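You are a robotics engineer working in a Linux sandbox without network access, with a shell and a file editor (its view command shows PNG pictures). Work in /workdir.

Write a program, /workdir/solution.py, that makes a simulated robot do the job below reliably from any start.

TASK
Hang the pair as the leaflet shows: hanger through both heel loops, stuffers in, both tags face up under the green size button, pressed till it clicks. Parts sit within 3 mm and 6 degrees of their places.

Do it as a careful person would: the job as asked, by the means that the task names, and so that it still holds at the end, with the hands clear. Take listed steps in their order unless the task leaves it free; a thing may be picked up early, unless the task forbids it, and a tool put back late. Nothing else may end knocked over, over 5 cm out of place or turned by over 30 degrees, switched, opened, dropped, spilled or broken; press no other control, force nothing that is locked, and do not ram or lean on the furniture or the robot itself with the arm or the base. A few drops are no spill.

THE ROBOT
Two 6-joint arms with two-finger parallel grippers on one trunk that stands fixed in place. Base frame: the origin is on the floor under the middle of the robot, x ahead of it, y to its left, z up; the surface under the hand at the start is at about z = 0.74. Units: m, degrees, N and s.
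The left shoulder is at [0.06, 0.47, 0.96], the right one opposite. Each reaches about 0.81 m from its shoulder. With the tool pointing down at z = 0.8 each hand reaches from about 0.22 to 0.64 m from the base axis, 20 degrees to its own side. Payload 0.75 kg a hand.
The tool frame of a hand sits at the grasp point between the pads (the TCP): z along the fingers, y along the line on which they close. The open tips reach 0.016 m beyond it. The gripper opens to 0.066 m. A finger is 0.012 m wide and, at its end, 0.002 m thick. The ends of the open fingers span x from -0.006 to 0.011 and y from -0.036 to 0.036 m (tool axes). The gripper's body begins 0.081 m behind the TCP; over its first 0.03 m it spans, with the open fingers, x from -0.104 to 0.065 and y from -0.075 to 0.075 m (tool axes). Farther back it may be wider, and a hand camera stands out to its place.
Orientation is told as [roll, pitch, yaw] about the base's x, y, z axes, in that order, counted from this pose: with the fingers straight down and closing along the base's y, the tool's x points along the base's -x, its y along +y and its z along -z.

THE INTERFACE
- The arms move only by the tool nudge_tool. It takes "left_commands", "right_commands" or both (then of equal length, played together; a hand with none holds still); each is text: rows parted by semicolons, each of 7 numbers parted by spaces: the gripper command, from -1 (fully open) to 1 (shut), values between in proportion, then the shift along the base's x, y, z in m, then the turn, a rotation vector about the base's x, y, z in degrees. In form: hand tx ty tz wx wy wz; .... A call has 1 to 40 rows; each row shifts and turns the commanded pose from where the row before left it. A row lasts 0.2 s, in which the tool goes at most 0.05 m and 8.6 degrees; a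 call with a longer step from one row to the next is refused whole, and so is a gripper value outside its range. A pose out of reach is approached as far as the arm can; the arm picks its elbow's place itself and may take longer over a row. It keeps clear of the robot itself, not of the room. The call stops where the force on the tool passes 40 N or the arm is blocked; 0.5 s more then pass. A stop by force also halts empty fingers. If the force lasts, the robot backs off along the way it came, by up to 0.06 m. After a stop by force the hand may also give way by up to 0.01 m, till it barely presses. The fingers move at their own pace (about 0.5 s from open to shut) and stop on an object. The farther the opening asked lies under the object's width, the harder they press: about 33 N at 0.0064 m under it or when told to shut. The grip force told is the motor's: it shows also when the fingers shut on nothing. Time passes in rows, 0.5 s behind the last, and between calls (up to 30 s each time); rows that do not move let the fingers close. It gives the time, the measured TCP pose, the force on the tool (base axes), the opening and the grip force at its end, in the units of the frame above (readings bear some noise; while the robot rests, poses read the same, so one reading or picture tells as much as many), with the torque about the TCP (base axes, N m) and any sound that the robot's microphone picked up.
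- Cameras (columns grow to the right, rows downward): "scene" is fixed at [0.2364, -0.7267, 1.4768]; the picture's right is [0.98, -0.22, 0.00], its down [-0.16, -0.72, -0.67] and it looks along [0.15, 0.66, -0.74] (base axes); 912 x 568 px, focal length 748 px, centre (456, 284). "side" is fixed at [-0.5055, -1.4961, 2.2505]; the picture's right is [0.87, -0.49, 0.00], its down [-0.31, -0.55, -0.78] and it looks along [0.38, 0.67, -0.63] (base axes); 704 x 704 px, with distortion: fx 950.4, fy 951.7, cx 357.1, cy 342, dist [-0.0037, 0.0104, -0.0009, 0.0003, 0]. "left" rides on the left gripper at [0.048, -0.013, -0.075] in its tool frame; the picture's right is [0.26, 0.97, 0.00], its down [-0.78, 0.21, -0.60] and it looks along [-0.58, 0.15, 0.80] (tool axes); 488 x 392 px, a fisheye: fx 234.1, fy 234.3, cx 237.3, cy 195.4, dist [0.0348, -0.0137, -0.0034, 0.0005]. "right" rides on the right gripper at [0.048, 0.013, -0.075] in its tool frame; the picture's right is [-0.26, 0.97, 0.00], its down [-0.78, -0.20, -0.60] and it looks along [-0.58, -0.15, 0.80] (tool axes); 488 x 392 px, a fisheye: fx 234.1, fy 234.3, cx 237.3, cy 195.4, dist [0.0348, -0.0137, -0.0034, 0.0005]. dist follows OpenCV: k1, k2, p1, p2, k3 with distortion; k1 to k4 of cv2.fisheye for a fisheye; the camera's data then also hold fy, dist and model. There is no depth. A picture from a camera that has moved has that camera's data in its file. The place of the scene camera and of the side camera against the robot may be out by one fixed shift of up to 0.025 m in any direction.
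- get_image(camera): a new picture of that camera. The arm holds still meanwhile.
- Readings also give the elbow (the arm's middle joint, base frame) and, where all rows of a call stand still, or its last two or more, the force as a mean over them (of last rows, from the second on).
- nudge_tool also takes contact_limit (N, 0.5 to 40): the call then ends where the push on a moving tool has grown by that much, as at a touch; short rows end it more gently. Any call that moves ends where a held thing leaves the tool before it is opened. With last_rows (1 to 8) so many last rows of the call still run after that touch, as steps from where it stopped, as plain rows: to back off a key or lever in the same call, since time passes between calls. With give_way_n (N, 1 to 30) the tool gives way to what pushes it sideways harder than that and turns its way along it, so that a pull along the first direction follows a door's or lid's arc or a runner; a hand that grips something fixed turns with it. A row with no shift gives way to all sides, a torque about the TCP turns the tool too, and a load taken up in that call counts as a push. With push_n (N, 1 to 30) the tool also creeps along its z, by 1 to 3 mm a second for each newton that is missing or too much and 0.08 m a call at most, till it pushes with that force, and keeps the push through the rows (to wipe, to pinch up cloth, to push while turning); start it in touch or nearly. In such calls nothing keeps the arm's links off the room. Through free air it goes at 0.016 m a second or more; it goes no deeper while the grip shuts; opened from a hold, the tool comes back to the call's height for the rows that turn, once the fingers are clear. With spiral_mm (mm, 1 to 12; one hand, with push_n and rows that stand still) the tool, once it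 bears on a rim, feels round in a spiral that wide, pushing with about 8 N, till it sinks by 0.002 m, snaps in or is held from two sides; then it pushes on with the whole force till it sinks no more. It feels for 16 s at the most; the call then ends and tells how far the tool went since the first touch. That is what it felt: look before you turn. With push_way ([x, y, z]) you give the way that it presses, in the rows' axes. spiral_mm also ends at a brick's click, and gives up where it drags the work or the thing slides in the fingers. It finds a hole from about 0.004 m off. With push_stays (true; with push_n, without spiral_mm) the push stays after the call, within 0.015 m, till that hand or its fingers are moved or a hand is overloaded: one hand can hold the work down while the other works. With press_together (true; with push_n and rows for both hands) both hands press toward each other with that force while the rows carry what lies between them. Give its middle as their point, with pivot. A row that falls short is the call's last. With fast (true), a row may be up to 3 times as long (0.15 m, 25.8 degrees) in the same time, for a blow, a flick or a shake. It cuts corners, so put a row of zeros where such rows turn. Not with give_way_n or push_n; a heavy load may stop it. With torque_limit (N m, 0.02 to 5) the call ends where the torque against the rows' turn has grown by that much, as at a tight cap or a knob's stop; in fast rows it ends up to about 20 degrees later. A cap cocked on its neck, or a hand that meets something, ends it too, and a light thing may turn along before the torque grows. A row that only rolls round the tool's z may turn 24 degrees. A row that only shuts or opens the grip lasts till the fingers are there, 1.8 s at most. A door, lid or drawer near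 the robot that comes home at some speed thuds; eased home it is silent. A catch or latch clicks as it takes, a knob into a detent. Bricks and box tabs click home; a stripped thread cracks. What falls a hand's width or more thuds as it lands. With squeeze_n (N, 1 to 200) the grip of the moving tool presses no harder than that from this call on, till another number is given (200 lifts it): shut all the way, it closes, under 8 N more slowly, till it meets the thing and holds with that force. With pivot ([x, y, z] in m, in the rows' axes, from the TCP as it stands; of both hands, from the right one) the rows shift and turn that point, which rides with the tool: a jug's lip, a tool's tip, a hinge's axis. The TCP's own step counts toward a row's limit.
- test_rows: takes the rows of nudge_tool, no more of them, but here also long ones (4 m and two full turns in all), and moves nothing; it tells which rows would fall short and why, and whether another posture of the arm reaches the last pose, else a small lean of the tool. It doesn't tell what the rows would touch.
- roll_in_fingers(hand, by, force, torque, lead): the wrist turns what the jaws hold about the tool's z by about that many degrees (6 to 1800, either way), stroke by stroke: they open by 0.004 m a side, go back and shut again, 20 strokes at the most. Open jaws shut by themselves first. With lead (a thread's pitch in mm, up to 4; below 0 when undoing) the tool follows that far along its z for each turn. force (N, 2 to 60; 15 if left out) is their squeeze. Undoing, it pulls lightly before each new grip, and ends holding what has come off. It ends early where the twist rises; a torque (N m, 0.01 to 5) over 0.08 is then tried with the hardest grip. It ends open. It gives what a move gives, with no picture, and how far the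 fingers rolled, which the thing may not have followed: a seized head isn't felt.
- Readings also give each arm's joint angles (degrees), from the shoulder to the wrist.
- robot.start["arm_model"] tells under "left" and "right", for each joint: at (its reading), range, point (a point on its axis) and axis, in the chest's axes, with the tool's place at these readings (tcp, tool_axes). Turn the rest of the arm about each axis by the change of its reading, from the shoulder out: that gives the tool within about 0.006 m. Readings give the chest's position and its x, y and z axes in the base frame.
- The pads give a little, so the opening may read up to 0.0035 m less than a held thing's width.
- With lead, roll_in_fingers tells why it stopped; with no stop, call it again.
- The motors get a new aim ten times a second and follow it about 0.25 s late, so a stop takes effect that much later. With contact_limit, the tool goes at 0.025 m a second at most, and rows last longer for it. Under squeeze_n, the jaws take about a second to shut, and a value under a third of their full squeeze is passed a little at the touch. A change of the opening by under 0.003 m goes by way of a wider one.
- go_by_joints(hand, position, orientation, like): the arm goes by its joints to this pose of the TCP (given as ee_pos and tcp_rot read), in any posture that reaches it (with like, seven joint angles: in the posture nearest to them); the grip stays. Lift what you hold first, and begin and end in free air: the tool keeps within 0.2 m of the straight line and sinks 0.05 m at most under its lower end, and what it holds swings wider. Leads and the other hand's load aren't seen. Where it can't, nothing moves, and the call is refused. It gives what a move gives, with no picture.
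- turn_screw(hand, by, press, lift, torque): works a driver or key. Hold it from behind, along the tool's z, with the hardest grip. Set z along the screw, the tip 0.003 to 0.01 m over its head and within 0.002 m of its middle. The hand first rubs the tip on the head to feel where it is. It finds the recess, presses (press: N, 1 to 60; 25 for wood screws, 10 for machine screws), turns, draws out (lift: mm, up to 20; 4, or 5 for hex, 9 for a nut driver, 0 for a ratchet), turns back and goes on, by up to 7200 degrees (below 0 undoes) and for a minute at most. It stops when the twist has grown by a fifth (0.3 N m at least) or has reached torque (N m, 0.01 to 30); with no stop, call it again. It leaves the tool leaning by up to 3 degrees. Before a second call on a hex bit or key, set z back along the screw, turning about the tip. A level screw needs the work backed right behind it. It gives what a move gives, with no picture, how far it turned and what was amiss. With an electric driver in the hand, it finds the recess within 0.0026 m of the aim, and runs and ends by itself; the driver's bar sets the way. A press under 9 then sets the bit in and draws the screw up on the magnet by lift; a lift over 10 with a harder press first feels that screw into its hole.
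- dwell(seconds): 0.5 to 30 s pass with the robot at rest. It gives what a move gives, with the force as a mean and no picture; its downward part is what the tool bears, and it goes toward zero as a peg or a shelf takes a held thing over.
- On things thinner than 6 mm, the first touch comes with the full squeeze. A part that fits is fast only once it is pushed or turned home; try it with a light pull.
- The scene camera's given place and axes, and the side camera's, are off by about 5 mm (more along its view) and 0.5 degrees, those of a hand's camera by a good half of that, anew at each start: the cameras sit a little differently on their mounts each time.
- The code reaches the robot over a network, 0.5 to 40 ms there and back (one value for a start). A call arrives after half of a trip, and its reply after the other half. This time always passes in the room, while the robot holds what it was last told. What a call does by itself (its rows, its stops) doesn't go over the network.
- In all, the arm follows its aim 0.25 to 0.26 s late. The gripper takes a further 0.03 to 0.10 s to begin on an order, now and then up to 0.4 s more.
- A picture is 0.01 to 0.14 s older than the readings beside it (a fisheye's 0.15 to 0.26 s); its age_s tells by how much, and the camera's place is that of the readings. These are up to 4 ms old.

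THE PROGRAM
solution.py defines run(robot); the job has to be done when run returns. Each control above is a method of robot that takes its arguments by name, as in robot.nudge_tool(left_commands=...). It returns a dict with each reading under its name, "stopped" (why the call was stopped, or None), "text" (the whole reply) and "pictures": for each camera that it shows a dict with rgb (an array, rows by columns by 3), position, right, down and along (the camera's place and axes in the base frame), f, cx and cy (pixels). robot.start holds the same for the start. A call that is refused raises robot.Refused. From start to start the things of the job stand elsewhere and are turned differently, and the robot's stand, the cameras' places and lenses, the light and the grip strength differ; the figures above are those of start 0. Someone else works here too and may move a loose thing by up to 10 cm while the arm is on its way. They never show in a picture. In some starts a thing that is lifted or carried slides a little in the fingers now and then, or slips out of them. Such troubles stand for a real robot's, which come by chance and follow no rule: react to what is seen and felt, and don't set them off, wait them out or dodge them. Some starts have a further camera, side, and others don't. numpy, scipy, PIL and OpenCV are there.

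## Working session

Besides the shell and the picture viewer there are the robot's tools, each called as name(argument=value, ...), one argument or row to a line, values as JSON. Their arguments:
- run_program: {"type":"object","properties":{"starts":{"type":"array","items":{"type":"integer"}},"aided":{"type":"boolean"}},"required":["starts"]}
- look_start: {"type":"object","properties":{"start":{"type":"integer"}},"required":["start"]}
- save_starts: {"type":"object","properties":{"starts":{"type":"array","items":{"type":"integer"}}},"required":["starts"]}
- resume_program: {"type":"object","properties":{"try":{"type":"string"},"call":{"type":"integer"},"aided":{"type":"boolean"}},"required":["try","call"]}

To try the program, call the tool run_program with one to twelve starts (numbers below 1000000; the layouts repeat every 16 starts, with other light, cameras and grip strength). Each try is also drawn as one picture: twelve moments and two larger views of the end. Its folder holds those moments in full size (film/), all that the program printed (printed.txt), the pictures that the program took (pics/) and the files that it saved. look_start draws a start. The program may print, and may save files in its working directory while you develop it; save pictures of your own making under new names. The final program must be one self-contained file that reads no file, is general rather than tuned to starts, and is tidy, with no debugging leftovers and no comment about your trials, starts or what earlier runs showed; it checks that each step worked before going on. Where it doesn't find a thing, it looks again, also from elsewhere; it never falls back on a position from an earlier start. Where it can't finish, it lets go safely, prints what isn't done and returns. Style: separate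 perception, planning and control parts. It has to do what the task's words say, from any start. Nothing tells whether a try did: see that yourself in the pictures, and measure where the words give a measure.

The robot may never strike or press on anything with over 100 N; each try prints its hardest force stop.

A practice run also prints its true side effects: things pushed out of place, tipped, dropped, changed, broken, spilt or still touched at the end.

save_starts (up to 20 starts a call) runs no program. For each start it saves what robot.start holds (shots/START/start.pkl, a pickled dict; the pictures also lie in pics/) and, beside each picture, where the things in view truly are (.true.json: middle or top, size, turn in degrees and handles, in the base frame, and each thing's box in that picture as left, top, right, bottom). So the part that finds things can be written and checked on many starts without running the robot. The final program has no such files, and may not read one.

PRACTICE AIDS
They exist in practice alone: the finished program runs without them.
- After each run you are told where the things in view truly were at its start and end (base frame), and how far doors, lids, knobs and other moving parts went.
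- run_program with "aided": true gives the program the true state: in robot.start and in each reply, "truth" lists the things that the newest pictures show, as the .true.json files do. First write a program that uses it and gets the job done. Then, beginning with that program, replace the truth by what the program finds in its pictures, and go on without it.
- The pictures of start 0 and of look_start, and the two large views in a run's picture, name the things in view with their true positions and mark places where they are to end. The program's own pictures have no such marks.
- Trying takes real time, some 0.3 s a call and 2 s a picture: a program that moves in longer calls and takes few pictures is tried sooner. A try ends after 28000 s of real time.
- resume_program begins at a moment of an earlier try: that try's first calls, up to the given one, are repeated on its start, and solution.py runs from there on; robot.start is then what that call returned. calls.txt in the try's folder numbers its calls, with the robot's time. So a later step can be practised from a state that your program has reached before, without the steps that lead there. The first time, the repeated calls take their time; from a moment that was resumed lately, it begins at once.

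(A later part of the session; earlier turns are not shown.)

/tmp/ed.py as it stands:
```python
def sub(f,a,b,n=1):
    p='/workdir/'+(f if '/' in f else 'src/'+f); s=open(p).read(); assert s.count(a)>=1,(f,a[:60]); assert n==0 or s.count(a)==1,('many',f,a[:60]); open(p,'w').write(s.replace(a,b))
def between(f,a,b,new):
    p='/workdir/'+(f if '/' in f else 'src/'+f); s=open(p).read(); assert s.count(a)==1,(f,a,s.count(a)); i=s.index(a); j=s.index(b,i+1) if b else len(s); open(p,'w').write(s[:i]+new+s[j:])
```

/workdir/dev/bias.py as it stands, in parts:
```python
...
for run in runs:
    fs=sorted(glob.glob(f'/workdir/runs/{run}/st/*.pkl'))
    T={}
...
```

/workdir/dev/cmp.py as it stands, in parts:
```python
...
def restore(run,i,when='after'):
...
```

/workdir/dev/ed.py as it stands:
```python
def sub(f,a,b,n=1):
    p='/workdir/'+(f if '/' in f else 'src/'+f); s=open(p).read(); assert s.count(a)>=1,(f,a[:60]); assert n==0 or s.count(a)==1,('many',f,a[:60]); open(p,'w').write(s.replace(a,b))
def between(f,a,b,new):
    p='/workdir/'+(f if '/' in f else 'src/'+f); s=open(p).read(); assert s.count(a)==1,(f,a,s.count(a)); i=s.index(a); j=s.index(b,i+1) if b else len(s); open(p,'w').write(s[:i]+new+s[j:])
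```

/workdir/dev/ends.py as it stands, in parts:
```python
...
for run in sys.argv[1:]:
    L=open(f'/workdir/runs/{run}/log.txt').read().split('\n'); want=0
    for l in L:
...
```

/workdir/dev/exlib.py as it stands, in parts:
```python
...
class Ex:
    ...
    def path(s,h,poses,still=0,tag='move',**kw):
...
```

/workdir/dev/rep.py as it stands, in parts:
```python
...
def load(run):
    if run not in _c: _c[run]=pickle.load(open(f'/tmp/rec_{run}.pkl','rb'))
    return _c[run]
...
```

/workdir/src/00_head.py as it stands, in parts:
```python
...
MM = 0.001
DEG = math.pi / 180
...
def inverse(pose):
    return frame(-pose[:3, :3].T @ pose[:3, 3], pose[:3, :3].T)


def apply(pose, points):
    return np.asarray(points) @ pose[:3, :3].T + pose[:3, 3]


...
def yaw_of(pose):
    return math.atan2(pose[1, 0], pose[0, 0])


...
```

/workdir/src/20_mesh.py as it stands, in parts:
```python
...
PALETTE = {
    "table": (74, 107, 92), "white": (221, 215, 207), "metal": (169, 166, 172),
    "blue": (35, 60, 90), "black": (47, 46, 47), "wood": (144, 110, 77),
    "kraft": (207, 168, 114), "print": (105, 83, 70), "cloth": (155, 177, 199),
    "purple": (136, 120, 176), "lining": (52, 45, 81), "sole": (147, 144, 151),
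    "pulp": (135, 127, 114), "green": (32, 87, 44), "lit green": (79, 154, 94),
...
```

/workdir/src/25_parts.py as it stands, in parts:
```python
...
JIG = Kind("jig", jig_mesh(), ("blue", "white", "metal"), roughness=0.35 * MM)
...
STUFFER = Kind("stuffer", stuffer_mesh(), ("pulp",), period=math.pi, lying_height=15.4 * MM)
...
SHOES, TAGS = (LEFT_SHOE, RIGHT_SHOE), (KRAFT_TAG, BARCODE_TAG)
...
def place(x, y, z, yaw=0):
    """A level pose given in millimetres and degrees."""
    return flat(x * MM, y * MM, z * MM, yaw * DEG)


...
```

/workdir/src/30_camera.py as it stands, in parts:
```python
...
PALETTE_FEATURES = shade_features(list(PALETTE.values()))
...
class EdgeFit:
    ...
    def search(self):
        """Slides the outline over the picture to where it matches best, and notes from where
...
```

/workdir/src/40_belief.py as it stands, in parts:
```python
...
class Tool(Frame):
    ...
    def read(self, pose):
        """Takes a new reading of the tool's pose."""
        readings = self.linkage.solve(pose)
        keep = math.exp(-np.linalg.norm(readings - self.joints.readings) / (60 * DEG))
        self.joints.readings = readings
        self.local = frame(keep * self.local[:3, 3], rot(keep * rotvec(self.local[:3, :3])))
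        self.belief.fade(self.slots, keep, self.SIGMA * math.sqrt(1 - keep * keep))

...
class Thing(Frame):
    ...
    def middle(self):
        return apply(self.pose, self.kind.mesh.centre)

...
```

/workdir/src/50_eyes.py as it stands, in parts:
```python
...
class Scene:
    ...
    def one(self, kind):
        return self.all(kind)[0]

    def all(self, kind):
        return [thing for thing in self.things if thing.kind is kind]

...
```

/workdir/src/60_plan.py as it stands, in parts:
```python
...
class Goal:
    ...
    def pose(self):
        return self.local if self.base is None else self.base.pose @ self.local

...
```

```bash
cd /workdir/dev && python - <<'E'
from ed import *
between('30_camera.py','# Where the table lies in shadow','\n\nclass Picture:','''# Where a shadow falls on the table or on a material, that looks so much lighter against the table.
SHADING = {"green": 0.25, "lit green": 0.25, "cloth": -0.3, "purple": -0.2, "pulp": -0.2, "sole": -0.15}
LIT_OR_SHADED = np.array([PALETTE_FEATURES, PALETTE_FEATURES + [(SHADING.get(name, 0), 0, 0) for name in PALETTE]])
''')
E
cat det.py; (python det.py $(seq 0 2 15) $(seq 100 2 158) > /tmp/det_a.txt 2>&1 &) ; (python det.py $(seq 1 2 15) 23 $(seq 101 2 158) > /tmp/det_b.txt 2>&1 &); cat debug.py | sed -n 1,125p | cut -c1-200
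```

```text
from tl import *
def survey(n,cams=None):
    st=shot(n); sc=Scene(st); allc=[c for c in sc.cameras if c not in HANDS]+list(HANDS); cams=[c for c in (cams or allc) if c in allc]
    for c in allc: sc.take_in(c,Picture(st['pictures'][c]))
    sc.map_table(allc)
    for t in [t for t in sc.things if t.parent is None]:
        if sc.discover(t,cams) and t.kind in SHOES:
            for c in cams: sc.weigh_side(c,t)
    return sc,cams
def judge(sc,n):
    T=truth(n); out=[]
    for t in sc.things:
        if t.kind is JIG:
            if not t.found: out.append('MISS jig')
            continue
        c=[x for x in T if x['name']==NAME[t.name]]
        if not t.found: out.append('MISS '+t.name); continue
        m=apply(t.pose,[CEN.get(NAME[t.name],0)*MM,0,0])
        if not c: out.append('UNSEEN '+t.name); continue
        x=min(c,key=lambda x:np.linalg.norm(np.array(x['centre'][:2])-m[:2]))
        d=np.linalg.norm(np.array(x['centre'][:2])-m[:2]); a=abs(wrap(yaw_of(t.pose)-(x['yaw']+90)*DEG,t.kind.period))/DEG
        if d>.02 or (a>10 and t.kind is not STUFFER): out.append('FALSE %s %.0fmm %.0fdeg'%(t.name,d/MM,a))
    return out
if __name__=='__main__':
    cams=os.environ.get('CAMS'); cams=cams and cams.split(',')
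    for n in map(int,sys.argv[1:]):
        t0=time.process_time(); sc,cs=survey(n,cams)
        print(n,n%16,'%.0fs'%(time.process_time()-t0),np.round(sc.cameras['scene'].pose[:3,3],2),'L%s'%np.round([t.leftness for t in sc.things if t.kind in SHOES]),judge(sc,n),flush=True)


# ---------------- development hooks (not part of the final file) ----------------
import pickle as _pk, time as _tm, traceback as _tb, sys as _sys
np.set_printoptions(suppress=True, linewidth=200, precision=2)
_ONLY = None
_DROP = []
_RNG = np.random.default_rng(int(re.findall(r"\d+", os.getcwd() + "0")[-1]))
_LOG = open('log.txt', 'w') if __name__ != 'sol' else None
_ST = {'clock': 0.0, 'pic': 0, 'call': 0, 'truth': None}
_KINDS = {k.name: k for k in [v for v in list(globals().values()) if isinstance(v, Kind)] + OTHER_BUTTONS}
def _log(*a):
    print('%6.1f' % _ST['clock'], *a, file=_LOG, flush=True)
class _Proxy:
    def __init__(s, r): s.r = r; s.start = r.start; s.Refused = r.Refused
    def nudge_tool(s, **k):
        drop = _ST.pop('drop', None)
        if drop:
            key = drop + '_commands'; rows = k[key].split('; '); n = _RNG.integers(2, max(3, len(rows) - 4)); g = max(-1, 1 - 2 * (_ST['last'][drop + '_finger_gap'] + 0.008) / FULL_GAP)
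            k[key] = '; '.join(rows[:n] + ['%.3f ' % g + r.split(' ', 1)[1] for r in rows[n:n + 3]])
            rep = dict(s.r.nudge_tool(**k)); rep['stopped'] = 'TESTDROP row %d of %d at %s' % (n, len(rows), rep[drop + '_ee_pos'])
        else: rep = s.r.nudge_tool(**k)
        _ST['x'] = 0; _ST['clock'] = rep['clock']; _ST['call'] += 1; _ST['last'] = rep
        extra = [l[:160] for l in rep['text'].split('\n') if l and not l.startswith(('left', 'right', 'clock', 'chest', 'taken', 'stops so far', 'stopped in'))]
        if extra or rep['stopped']: _log('   TEXT', rep['stopped'], extra)
        return rep
    def go_by_joints(s, **k):
        _ST['call'] += 1
        try: rep = s.r.go_by_joints(**k)
        except s.Refused as e: _log('   GOREFUSED', str(e)[:150]); raise
        _ST['clock'] = rep['clock']; _ST['last'] = rep
        if rep['stopped']: _log('   GOSTOP', rep['stopped'])
        return rep
    def get_image(s, **k):
        rep = s.r.get_image(**k); _ST['pic'] += 1; _ST['call'] += 1; _ST['data'] = rep['pictures'][k['camera']]; _ST['truth'] = rep.get('truth'); return rep
def _state(sc):
    fr = sc.belief.frames
    return dict(cov=np.float32(sc.belief.covariance) if False else sc.belief.covariance.copy(), frames=[dict(local=f.local, parent=fr.index(f.parent) if f.parent is not None else None,
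        **{k: getattr(f, k) for k in ('readings', 'offsets', 'gap', 'found', 'leftness', 'finger_fits', 'finger_looks', 'may_be_reversed') if hasattr(f, k)}, kind=f.kind.name if hasattr(f, 'kind') els
        bare=np.packbits(sc.table.bare), strange=[(e, np.packbits(c)) for e, c in sc.table.strange], cams=list(sc.cameras))
def _wrap(cls, name):
    def deco(fn):
        old = getattr(cls, name)
        setattr(cls, name, lambda s, *a, **k: fn(old, s, *a, **k))
    return deco
_CEN = {'light blue trainer': 82.3, 'studded hanger': -25.7, 'kraft tag': -19.9, 'barcode tag': -19.9}
if _LOG:
    os.makedirs('st', exist_ok=True)
    @_wrap(Job, 'look')
    def _(old, s, camera, *watched):
        before = _state(s.scene); t0 = _tm.process_time(); out = old(s, camera, *watched); d = dict(_ST['data'])
        d['rgb'] = cv2.imencode('.png', d['rgb'])[1]
        _pk.dump(dict(before=before, after=_state(s.scene), camera=camera, data=d, truth=_ST['truth'], watched=[s.scene.things.index(t) for t in watched]), open('st/%03d.pkl' % _ST['pic'], 'wb'))
        _log('  pic', _ST['pic'], 'call', _ST['call'], camera, '%.1fs' % (_tm.process_time() - t0), ' '.join('%s%s:%.2f/%d/%.0f%s' % ('*' * (t in watched), t.name[:3], x.fit.merit, x.fit.count, x.fit.
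        for t in watched:
            if t.kind is HANGER and not t.held and t.parent: _log('     hanger', t.local[:3, 3] / MM, '%.1f' % (yaw_of(t.local) / DEG))
            if t.held:
                g = s.__dict__.get('_grasp'); e = twist_between(inverse(g.pose), t.local); tip = FINGERTIP - t.local[:3, 3]
                _log('     in hand', (e[:3] + np.cross(e[3:], tip)) / MM, e[3:] / DEG, 'gap %.1f' % (t.parent.gap / MM))
        return out
    @_wrap(Arm, 'follow')
    def _(old, s, path, learn=True):
        q0 = s.readings; load = s.scene.load_of(s.tool)
        if load and len(path) > 9 and load.name.split()[-1] in _DROP and _RNG.random() < 0.6: _DROP.remove(load.name.split()[-1]); _ST['drop'] = s.hand
        try: old(s, path, learn)
        finally:
            e = twist_between(s.tool.pose_at(path[-1]), s.tool.pose); m = twist_between(s.tool.pose_at(q0), s.tool.pose_at(path[-1]))
            _log('    mv', s.hand[0], 'n%d %.1fmm' % (len(path), np.linalg.norm(m[:3]) / MM), 'err', np.round(e[:3] / MM, 1), np.round(e[3:] / DEG, 1), 'dq', np.clip((path[-1] - q0) / DEG, -9, 9), 'qe
    @_wrap(Arm, 'push_down')
    def _(old, s, f):
        p = s.tool.pose; old(s, f); e = twist_between(p, s.tool.pose); _log('    push', f, e[:3] / MM, e[3:] / DEG, _ST['last'][s.hand + '_contact_force'])
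    @_wrap(Arm, 'shut')
    def _(old, s, f):
        old(s, f); _log('  shut', f, 'gap %.1f' % (s.tool.gap / MM), _ST['last'][s.hand + '_gripper_force'])
    @_wrap(Job, 'steer')
    def _(old, s, arm, aim, *a):
        try: old(s, arm, aim, *a)
        finally: e = twist_between(aim(), arm.tool.pose); _log('   steered', e[:3] / MM, e[3:] / DEG)
    @_wrap(Job, 'carry_out')
    def _(old, s, c, step):
        T = c.grasp.pose; s._grasp = c.grasp
        msg = 'CARRY %s %s %s tip %s lean %.0f%s roll %.0f cost %.1f from %s %.0f to %s %.0f call %d' % (c.thing.name, c.tool.hand, 'final' if c.goal.base else 'aside', np.round(apply(T, FINGERTIP) / 
        _log(msg)
        old(s, c, step)
        m = c.goal.miss(c.thing); _log('PLACED', c.thing.name, '%.1f mm %.1f %.1f deg' % (m[0] / MM, m[1] / DEG, m[2] / DEG), (inverse(c.goal.pose) @ c.thing.pose)[:3, 3] / MM)
    @_wrap(Scene, 'discover')
    def _(old, s, thing, cams):
        r = old(s, thing, cams); _log('  discover', thing.name, cams, r, np.round(thing.pose[:3, 3] / MM), '%.0f' % (yaw_of(thing.pose) / DEG), 'tilt %.0f' % (tilt_of(thing.pose) / DEG)); return r
    @_wrap(Job, 'bring')
    def _(old, s, arm, thing, goal, check):
        try: old(s, arm, thing, goal, check)
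        except Setback as e: _log('  BRINGFAIL', e); raise
        m = goal.miss(thing); _log('  brought', thing.name, '%.1f mm %.1f %.1f deg' % (m[0] / MM, m[1] / DEG, m[2] / DEG), (inverse(goal.pose) @ thing.pose)[:3, 3] / MM, 'el %.0f' % (arm.readings[2] /
    @_wrap(Job, 'square_up')
    def _(old, s, arm, h):
        old(s, arm, h); _log('  SQUARED %.1f' % (yaw_of(inverse(s.scene.one(JIG).pose) @ h.pose) / DEG))
    @_wrap(Job, 'advance')
    def _(old, s, step):
        try: old(s, step)
        except Setback as e: _log('SETBACK', step.kind.name, ':', e); raise
    @_wrap(Job, 'unload')
    def _(old, s, arm, thing, step):
        _log('UNLOAD', thing.name)
        try: old(s, arm, thing, step)
        except Setback as e: _log('UNLOADFAIL', e); raise
    @_wrap(Scene, 'weigh_ends')
    def _(old, s, cam, t):
        r = old(s, cam, t); _log('  ENDS', t.name, r); return r
    @_wrap(Scene, 'refind_load')
    def _(old, s, tool, m):
        r = old(s, tool, m); _log('  REFIND', r); return r
    if _ONLY:
        _ls = leaflet_steps
        leaflet_steps = lambda: [x for i, x in enumerate(_ls()) if i in _ONLY]
    _run = run
    def run(robot):
        try: _run(_Proxy(robot))
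        except Exception: _log('EXC', _tb.format_exc()); print(_tb.format_exc()[-300:])
        _log('END cpu %.0f pics %d calls %d' % (_tm.process_time(), _ST['pic'], _ST['call']))
```

```bash
cd /workdir && ls . start0 start0/pics shots/0/pics; python - <<'E'
import json
d=json.load(open('/workdir/shots/0/pics/'+[f for f in __import__('os').listdir('/workdir/shots/0/pics') if 'scene.true' in f][0]))
print({k:(v if k!='things' else len(v)) for k,v in d.items()})
for t in d['things'][:6]: print(t)
E
```

```text
.:
bak
dev
pics
runs
shots
solution.py
src
start0
v

shots/0/pics:
000_left.json
000_left.png
000_left.true.json
000_right.json
000_right.png
000_right.true.json
000_scene.json
000_scene.png
000_scene.true.json
000_side.json
000_side.png
000_side.true.json

start0:
pics

start0/pics:
000_left.json
000_left.png
000_right.json
000_right.png
000_scene.json
000_scene.png
000_side.json
000_side.png
{'time_s': 0.0, 'things': 14}
{'name': 'studded hanger', 'centre': [0.297, 0.316, 0.771], 'size': [0.124, 0.092, 0.019], 'yaw': -97.0, 'tilt': 0, 'foot_top_z': [0.761, 0.78], 'box': [327, 86, 385, 129]}
{'name': 'kraft tag', 'centre': [0.294, 0.216, 0.763], 'size': [0.04, 0.058, 0.001], 'yaw': -97.0, 'tilt': 0, 'foot_top_z': [0.762, 0.763], 'box': [343, 137, 381, 156]}
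{'name': 'barcode tag', 'centre': [0.285, 0.152, 0.763], 'size': [0.04, 0.058, 0.001], 'yaw': -97.0, 'tilt': 0, 'foot_top_z': [0.762, 0.763], 'box': [342, 163, 382, 184]}
{'name': 'light blue trainer', 'centre': [0.358, -0.362, 0.782], 'size': [0.072, 0.181, 0.083], 'yaw': 13.0, 'tilt': 0, 'foot_top_z': [0.74, 0.823], 'box': [447, 403, 557, 549]}
{'name': 'pulp stuffer', 'centre': [0.355, -0.174, 0.772], 'size': [0.031, 0.04, 0.064], 'yaw': 108.0, 'tilt': 0, 'foot_top_z': [0.74, 0.804], 'box': [442, 303, 475, 356]}
{'name': 'light blue trainer', 'centre': [0.47, 0.087, 0.782], 'size': [0.072, 0.181, 0.083], 'yaw': 1.0, 'tilt': 0, 'foot_top_z': [0.74, 0.823], 'box': [461, 144, 525, 229]}
```

View /workdir/start0/pics/000_scene.png

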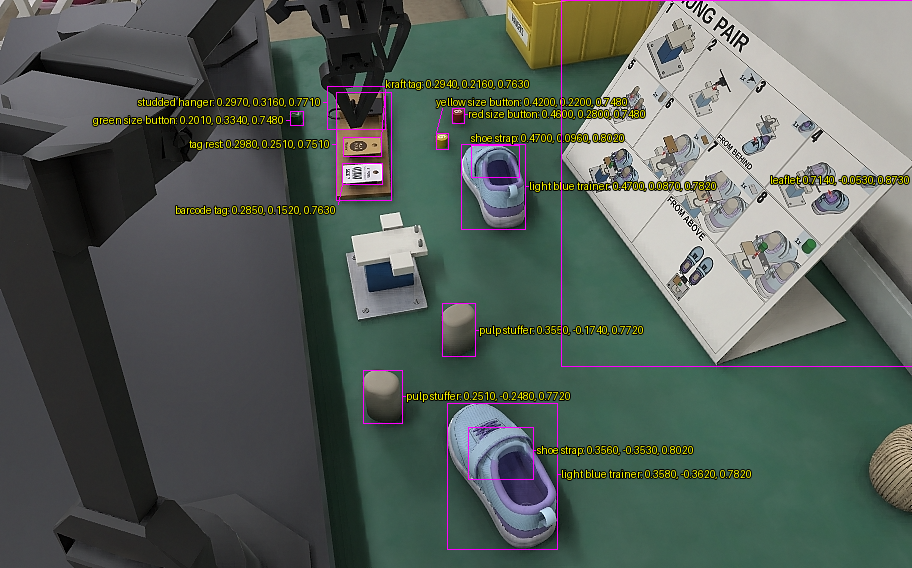

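```bash
cd /workdir; ls v | head -80 | tr '\n' ' '; cat /tmp/det_?.txt | grep -v "\[\]$"; cat /tmp/det_?.txt | wc -l
```

```text
a.png a2.png h.png layouts.txt leaf2.png leaf_big.png leaf_rect.png leaf_small.png m.png m0.png m1.png m2.png o.png o1.png rest.pkl sc0.png sc1.png sc2.png sc3.png shoe0.pkl shoe1.pkl shoe2.pkl shoe3.pkl top.png 7
```

```bash
cd /workdir; python -c "
import cv2
for f in ['leaf_rect','top','leaf2','leaf_big']: print(f,cv2.imread('v/%s.png'%f).shape)"
```

```text
leaf_rect (2665, 4100, 3)
top (1600, 1100, 3)
leaf2 (1188, 1680, 3)
leaf_big (2700, 3450, 3)
```

View /workdir/v/top.png

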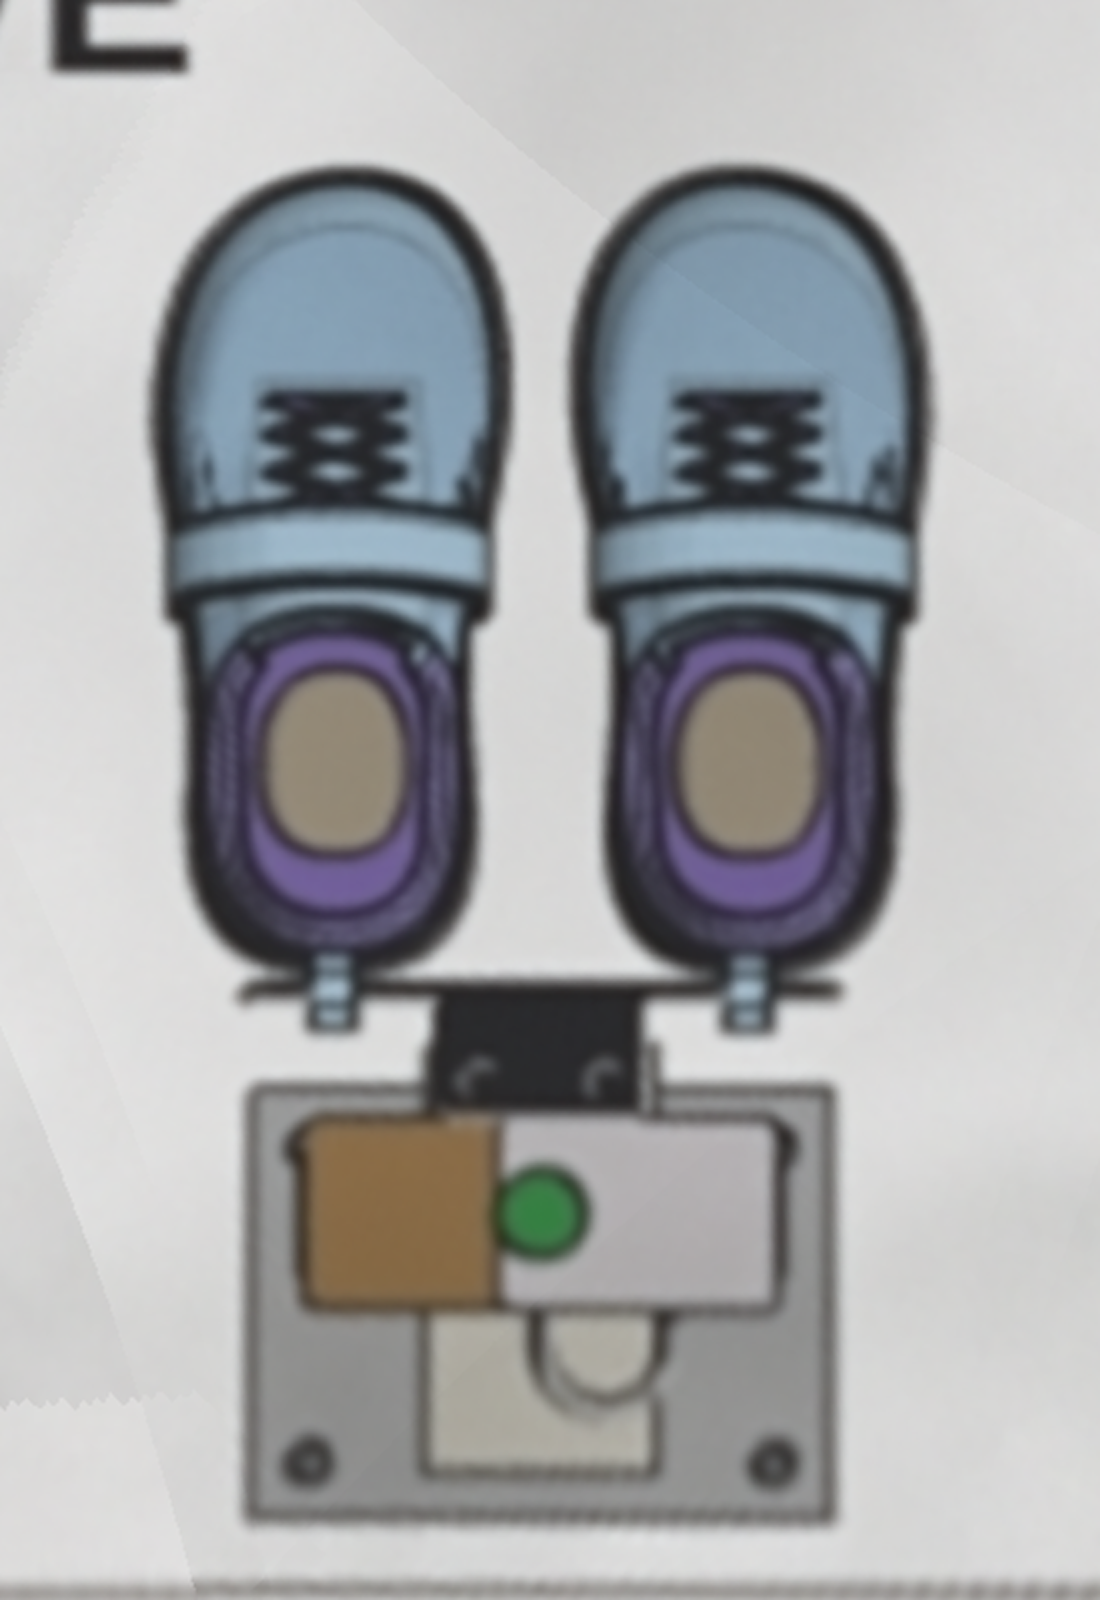

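```bash
cd /workdir/dev && cat > bel.py <<'E'
# bel.py RUN... believed end state of stuffers and shoes in the bar frame
from cmp import *
import re
for run in sys.argv[1:]:
    run=os.path.basename(run); fs=sorted(glob.glob(f'/workdir/runs/{run}/st/*.pkl')); sc=restore(run,int(fs[-1][-7:-4]))[0]
    J=inverse(sc.one(JIG).pose@place(18,0,0)); s=run[4:]
    for t in sorted(sc.all(STUFFER),key=lambda t:-t.middle[1]):
        P=J@t.pose; s+=' | stuf %s tip %s'%(np.round(apply(J,t.middle)[:2]/MM,1),np.round(P[:2,2]/DEG,1))
    for k in SHOES: t=sc.one(k); s+=' | shoe %s %.1f'%(np.round(apply(J@t.pose,[.0823,0,0])[:2]/MM,1),yaw_of(J@t.pose)/DEG)
    print(s)
    if os.environ.get('V'):
        L=open(f'/workdir/runs/{run}/log.txt').read().split('\n'); on=False
        for l in L:
            if 'CARRY' in l: on='stuffer' in l and 'final' in l
            if on and re.search('CARRY|brought|PLACED',l): print('    ',re.sub(r' +',' ',l)[:105])
E
V=1 python bel.py ../runs/033_start100[124567] ../runs/033_start1009 ../runs/033_start101*
```

```text
start1001 | stuf [47.9 45. ] tip [2.4 2.5] | stuf [ 48.3 -44.2] tip [ 2.5 -2. ] | shoe [81.7 44.1] -0.2 | shoe [ 82.6 -43.5] 0.4
      274.9 CARRY stuffer right final tip [ 0. 0. 52.] lean 35b roll 0 cost 5.2 from [ 559. -472. 740.] 63 to 
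      338.2 brought stuffer 4.9 mm 0.0 0.7 deg [0.46 1.43 4.69] el 52
      346.6 brought stuffer 3.7 mm 0.0 0.9 deg [ 0.98 -0.57 3.37] el 51
      352.8 brought stuffer 6.1 mm 0.3 0.8 deg [ 1.94 -0.3 5.7 ] el 51
      381.2 brought stuffer 3.0 mm 0.1 0.8 deg [ 0.69 -0.08 2.89] el 51
      384.3 PLACED stuffer 1.9 mm 0.0 2.4 deg [ 1.29 -0.14 0.44]
      384.3 CARRY stuffer left final tip [ 0. 0. 52.] lean 45c roll 0 cost 7.6 from [504. 1. 763.] 0 to [503. 
      417.1 brought stuffer 3.6 mm 0.1 0.2 deg [1.29 0.06 3.3 ] el 58
      422.8 brought stuffer 4.8 mm 0.3 0.4 deg [ 0. -0.18 4.83] el 57
      425.4 PLACED stuffer 1.1 mm 0.3 2.8 deg [-1.46 -0.51 -0.07]
      469.6 CARRY stuffer right final tip [ 0. 0. 52.] lean 25c roll 0 cost 2.0 from [310. 31. 740.] 67 to [50
      519.7 brought stuffer 5.0 mm 0.3 0.8 deg [0.01 0.36 4.97] el 69
      522.6 PLACED stuffer 0.7 mm 0.8 1.4 deg [0.11 0.05 0.1 ]
start1002 | stuf [46.6 44.5] tip [1.9 2.4] | stuf [ 47.6 -44.6] tip [ 1.7 -1.8] | shoe [82. 44.] 2.1 | shoe [ 82.5 -43.2] 1.1
      217.6 CARRY stuffer right final tip [ 0. 0. 52.] lean 35b roll 0 cost 4.5 from [ 340. -308. 740.] 80 to 
      272.5 brought stuffer 3.8 mm 0.2 0.9 deg [-0.92 1.06 3.67] el 57
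      277.9 brought stuffer 3.4 mm 0.1 0.7 deg [-1.32 0.15 3.29] el 57
      280.9 PLACED stuffer 1.7 mm 0.1 1.8 deg [-1.4 0.2 0.22]
      280.9 CARRY stuffer right final tip [ 0. 0. 52.] lean 25c roll 0 cost 1.7 from [ 309. -194. 740.] -15 to
      317.1 brought stuffer 3.5 mm 0.1 0.2 deg [0.15 0.36 3.52] el 72
      320.1 PLACED stuffer 0.8 mm 0.4 1.3 deg [-0.03 -0.07 0.23]
start1004 | stuf [46.5 44.5] tip [1.5 1.3] | stuf [ 47.3 -44. ] tip [ 1.8 -1.9] | shoe [81.7 43.2] 1.0 | shoe [ 81.7 -42.3] 0.2
      249.7 CARRY stuffer right final tip [ 0. 0. 52.] lean 10b roll 0 cost 0.6 from [ 313. -160. 740.] 14 to 
      289.4 brought stuffer 3.9 mm 0.4 0.4 deg [-0.27 0.43 3.9 ] el 77
      292.4 PLACED stuffer 1.5 mm 0.1 1.7 deg [-0.54 0.53 0.27]
      292.4 CARRY stuffer right final tip [ 0. 0. 52.] lean 5b roll 0 cost 0.5 from [ 534. -391. 740.] 45 to [
      345.0 brought stuffer 3.9 mm 0.4 0.1 deg [-0.21 -1.33 3.65] el 89
      350.5 brought stuffer 3.4 mm 0.1 0.8 deg [ 1.36 -2.34 2.41] el 89
      356.0 brought stuffer 3.1 mm 0.1 0.5 deg [ 0.41 -1.27 2.87] el 89
      358.8 PLACED stuffer 1.7 mm 0.1 1.2 deg [-0.06 -1.07 0.2 ]
start1005 | stuf [47.9 43.5] tip [1.8 1.8] | stuf [ 49.4 -41.8] tip [ 1.6 -2. ] | shoe [82.9 42.8] 0.2 | shoe [ 82.2 -41. ] -1.0
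      211.1 CARRY stuffer right final tip [ 0. 0. 52.] lean 25c roll 0 cost 2.4 from [ 380. -474. 740.] 89 to 
      251.8 brought stuffer 3.1 mm 0.1 0.6 deg [-0.18 -0.11 3.07] el 62
      255.0 PLACED stuffer 0.7 mm 0.4 1.9 deg [ 0.35 -0.48 0.23]
      285.1 CARRY stuffer right final tip [ 0. 0. 52.] lean 10b roll 0 cost 0.8 from [ 560. -284. 740.] 45 to 
      341.6 brought stuffer 5.7 mm 0.2 0.5 deg [0.59 1.28 5.45] el 73
      350.1 brought stuffer 5.0 mm 0.0 1.6 deg [ 0.74 -0.25 4.84] el 72
      369.8 brought stuffer 5.6 mm 0.2 0.0 deg [1.21 0.42 5.49] el 74
      372.6 PLACED stuffer 1.7 mm 0.1 0.6 deg [1.59 0.14 0.1 ]
start1006 | stuf [49.  42.5] tip [1.8 1.9] | stuf [ 47.7 -41.7] tip [1.7 1.4] | shoe [83.4 41.5] 0.9 | shoe [ 82.8 -42.8] 0.4
      271.5 CARRY stuffer right final tip [ 0. 0. 52.] lean 20c roll 0 cost 1.5 from [ 436. -286. 740.] 20 to 
      309.7 brought stuffer 3.4 mm 0.1 0.2 deg [-0.29 -0.12 3.37] el 68
      312.8 PLACED stuffer 0.9 mm 0.3 2.0 deg [-0.01 -0.28 0.21]
      312.8 CARRY stuffer right final tip [ 0. 0. 52.] lean 10b roll 0 cost 0.6 from [ 366. -338. 740.] 41 to 
      359.4 brought stuffer 3.7 mm 0.0 0.4 deg [-0.17 0.13 3.66] el 80
      362.4 PLACED stuffer 1.4 mm 0.8 1.6 deg [-0.3 0.55 0.34]
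start1007 | stuf [47.2 41.1] tip [ 1.7 -2. ] | stuf [ 48. -42.] tip [2.1 1.5] | shoe [81.7 43.7] 1.4 | shoe [ 82.  -42.4] 1.0
      389.7 CARRY stuffer right final tip [ 0. 0. 52.] lean 31b roll -8 cost 7.0 from [ 439. -229. 740.] 149 t
      424.6 brought stuffer 1.7 mm 0.5 1.2 deg [-0.66 1.54 1.18] el 51
      426.1 brought stuffer 4.4 mm 0.0 0.5 deg [-0.36 0.12 4.36] el 51
      429.1 PLACED stuffer 1.7 mm 0.4 1.3 deg [0.09 1.03 0.13]
      429.1 CARRY stuffer right final tip [ 0. 0. 52.] lean 20b roll 0 cost 2.8 from [ 414. -159. 740.] 27 to 
      462.8 brought stuffer 2.6 mm 0.1 0.7 deg [ 1.03 -0.23 2.5 ] el 60
      465.6 PLACED stuffer 1.3 mm 0.7 2.0 deg [ 0.59 -0.17 0.45]
start1009 | stuf [47.6 41.2] tip [ 1.  -2.4] | stuf [ 47.5 -41.6] tip [2.2 0.5] | shoe [82.6 43.2] 0.6 | shoe [ 82.7 -43.2] 0.3
      179.0 CARRY stuffer right final tip [ 0. 0. 52.] lean 30b roll 0 cost 2.9 from [ 597. -311. 740.] 143 to
      213.6 brought stuffer 3.1 mm 0.5 0.6 deg [0.74 0.66 2.97] el 66
      216.6 PLACED stuffer 1.6 mm 0.5 1.8 deg [-0.08 0.54 0.17]
      216.6 CARRY stuffer right final tip [ 0. 0. 52.] lean 10b roll 0 cost 0.8 from [ 258. -173. 740.] 117 to
      249.7 brought stuffer 3.1 mm 0.1 0.4 deg [ 0.3 -0.45 3.01] el 74
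      252.7 PLACED stuffer 1.3 mm 0.7 1.1 deg [ 0.51 -0.76 0.2 ]
start1010 | stuf [48.3 43.4] tip [3.2 2.8] | stuf [ 48.5 -44.3] tip [ 1.7 -0.6] | shoe [82.8 42.7] 0.6 | shoe [ 83.6 -42.5] 1.0
      412.4 CARRY stuffer right final tip [ 0. 0. 52.] lean 40c roll 0 cost 7.0 from [ 427. -309. 740.] 128 to
      457.4 brought stuffer 4.3 mm 0.2 0.2 deg [-0.53 0.14 4.22] el 45
      460.4 PLACED stuffer 0.8 mm 0.3 1.6 deg [ 0.75 0.21 -0.16]
      501.1 CARRY stuffer right final tip [ 0. 0. 52.] lean 35c roll 0 cost 3.7 from [410. 30. 740.] 90 to [ 6
      544.5 brought stuffer 6.3 mm 0.2 1.1 deg [ 1.9 -0.5 5.74] el 67
      561.1 brought stuffer 6.3 mm 0.5 1.1 deg [1.71 0.07 5.85] el 66
      586.6 brought stuffer 1.6 mm 1.0 1.8 deg [-0.34 -1.23 -0.55] el 67
      592.2 brought stuffer 4.0 mm 0.5 1.2 deg [ 1.53 -1.69 3.54] el 67
      597.7 brought stuffer 3.4 mm 0.9 0.8 deg [ 0.35 -1.27 3.29] el 66
      600.9 PLACED stuffer 1.6 mm 0.7 1.2 deg [ 0.64 -0.84 0.21]
      744.8 CARRY stuffer right final tip [ 0. 0. 52.] lean 35b roll 0 cost 4.1 from [ 601. -145. 763.] 1 to [
      777.3 brought stuffer 3.3 mm 0.1 0.3 deg [-0.27 -0.11 3.27] el 70
      780.4 PLACED stuffer 1.6 mm 0.9 0.3 deg [ 0.39 -1.28 0.6 ]
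start1011 | stuf [47.6 43.5] tip [1.9 1.7] | stuf [ 47.5 -41. ] tip [1.4 1.8] | shoe [82.7 41.6] 0.3 | shoe [ 82.1 -42. ] 0.0
      218.1 CARRY stuffer right final tip [ 0. 0. 52.] lean 10b roll 0 cost 0.7 from [ 256. -247. 740.] 103 to
      252.1 brought stuffer 3.8 mm 0.2 0.7 deg [-0.14 -0.02 3.82] el 77
      255.4 PLACED stuffer 1.2 mm 0.0 1.8 deg [ 0.04 -0.16 0.23]
      295.0 CARRY stuffer right final tip [ 0. 0. 52.] lean 5b roll 0 cost 0.5 from [ 535. -285. 740.] 158 to 
      334.2 brought stuffer 4.2 mm 0.1 0.2 deg [-0.48 0.52 4.14] el 91
      337.0 PLACED stuffer 1.3 mm 0.3 2.3 deg [-0.37 0.1 0.18]
start1012 | stuf [49.4 44.1] tip [1.9 1.7] | stuf [ 45.8 -43.7] tip [ 1.5 -1.8] | shoe [82.5 42.8] 0.4 | shoe [ 81.2 -42.4] -0.1
      260.1 CARRY stuffer right final tip [ 0. 0. 52.] lean 15c roll 0 cost 0.8 from [ 419. -296. 740.] 19 to 
      301.3 brought stuffer 3.9 mm 0.0 0.5 deg [ 0.33 -0.25 3.88] el 78
      304.5 PLACED stuffer 1.8 mm 0.3 2.0 deg [0.9 0.32 0.21]
      304.5 CARRY stuffer right final tip [ 0. 0. 52.] lean 10b roll 0 cost 0.7 from [258. -27. 740.] 106 to [
      347.6 brought stuffer 4.0 mm 0.2 0.3 deg [-0.19 0.45 3.92] el 94
      351.4 PLACED stuffer 1.2 mm 0.8 0.9 deg [-1.03 -0.19 0.24]
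```

```bash
cd /workdir; ps aux | grep -E "det.py|mc.py" | grep -v grep; wc -l /tmp/det_?.txt; cat /tmp/det_?.txt | grep -v "\[\]$" | head -20; ls src dev; wc -l src/*.py
```

```text
 11 /tmp/det_a.txt
 11 /tmp/det_b.txt
 22 total
15 15 7s [ 0.23 -0.84  1.41] L[-45.  45.] ['UNSEEN red button']
101 5 7s [0.   0.95 1.55] L[-31.  44.] ['UNSEEN red button']
dev:
a1.py
a10.py
a2.py
a3.py
a4.py
a5.py
a6.py
a7.py
a8.py
a9.py
aerr.py
b.py
b1.py
ba.py
bel.py
bias.py
bt.py
build.py
c1.py
c2.py
c3.py
c4.py
c5.py
c5b.py
c5c.py
c6.py
c7.py
c8.py
c9.py
cmp.py
crop.py
debug.py
det.py
det2.py
dl.sh
e1.py
e10.py
e11.py
e12.py
e13.py
e14.py
e2.py
e3.py
e4.py
e5.py
e6.py
e7.py
e8.py
e9.py
ed.py
ends.py
exlib.py
fall.py
fin.py
fing.py
fjig.py
frest.py
fshoe.py
fshoe2.py
ft.py
hm.py
hs.py
leaf.py
lf1.py
lg.sh
lib.py
mc.py
mem.py
mont.py
mp.py
mv.py
old30.py
p1.py
p2.py
p3.py
pl.py
plot.py
pm.py
qs.py
qs2.py
rail.py
rec.py
rep.py
rum.py
shade.py
shapes.py
sm.sh
sp.py
sp2.py
st1.py
t1.py
t10.py
t2.py
t3.py
t4.py
t5.py
t6.py
t7.py
t8.py
t9.py
tl.py
tr.py
u1.py
u2.py
u3.py
u4.py
u5.py
u6.py
u7.py
u8.py
vv.py

src:
00_head.py
10_arm.py
20_mesh.py
25_parts.py
30_camera.py
40_belief.py
45_detect.py
50_eyes.py
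60_plan.py
70_control.py
80_job.py
   136 src/00_head.py
    90 src/10_arm.py
   132 src/20_mesh.py
   197 src/25_parts.py
   336 src/30_camera.py
   202 src/40_belief.py
   167 src/45_detect.py
   321 src/50_eyes.py
   634 src/60_plan.py
   187 src/70_control.py
   440 src/80_job.py
  2842 total
```

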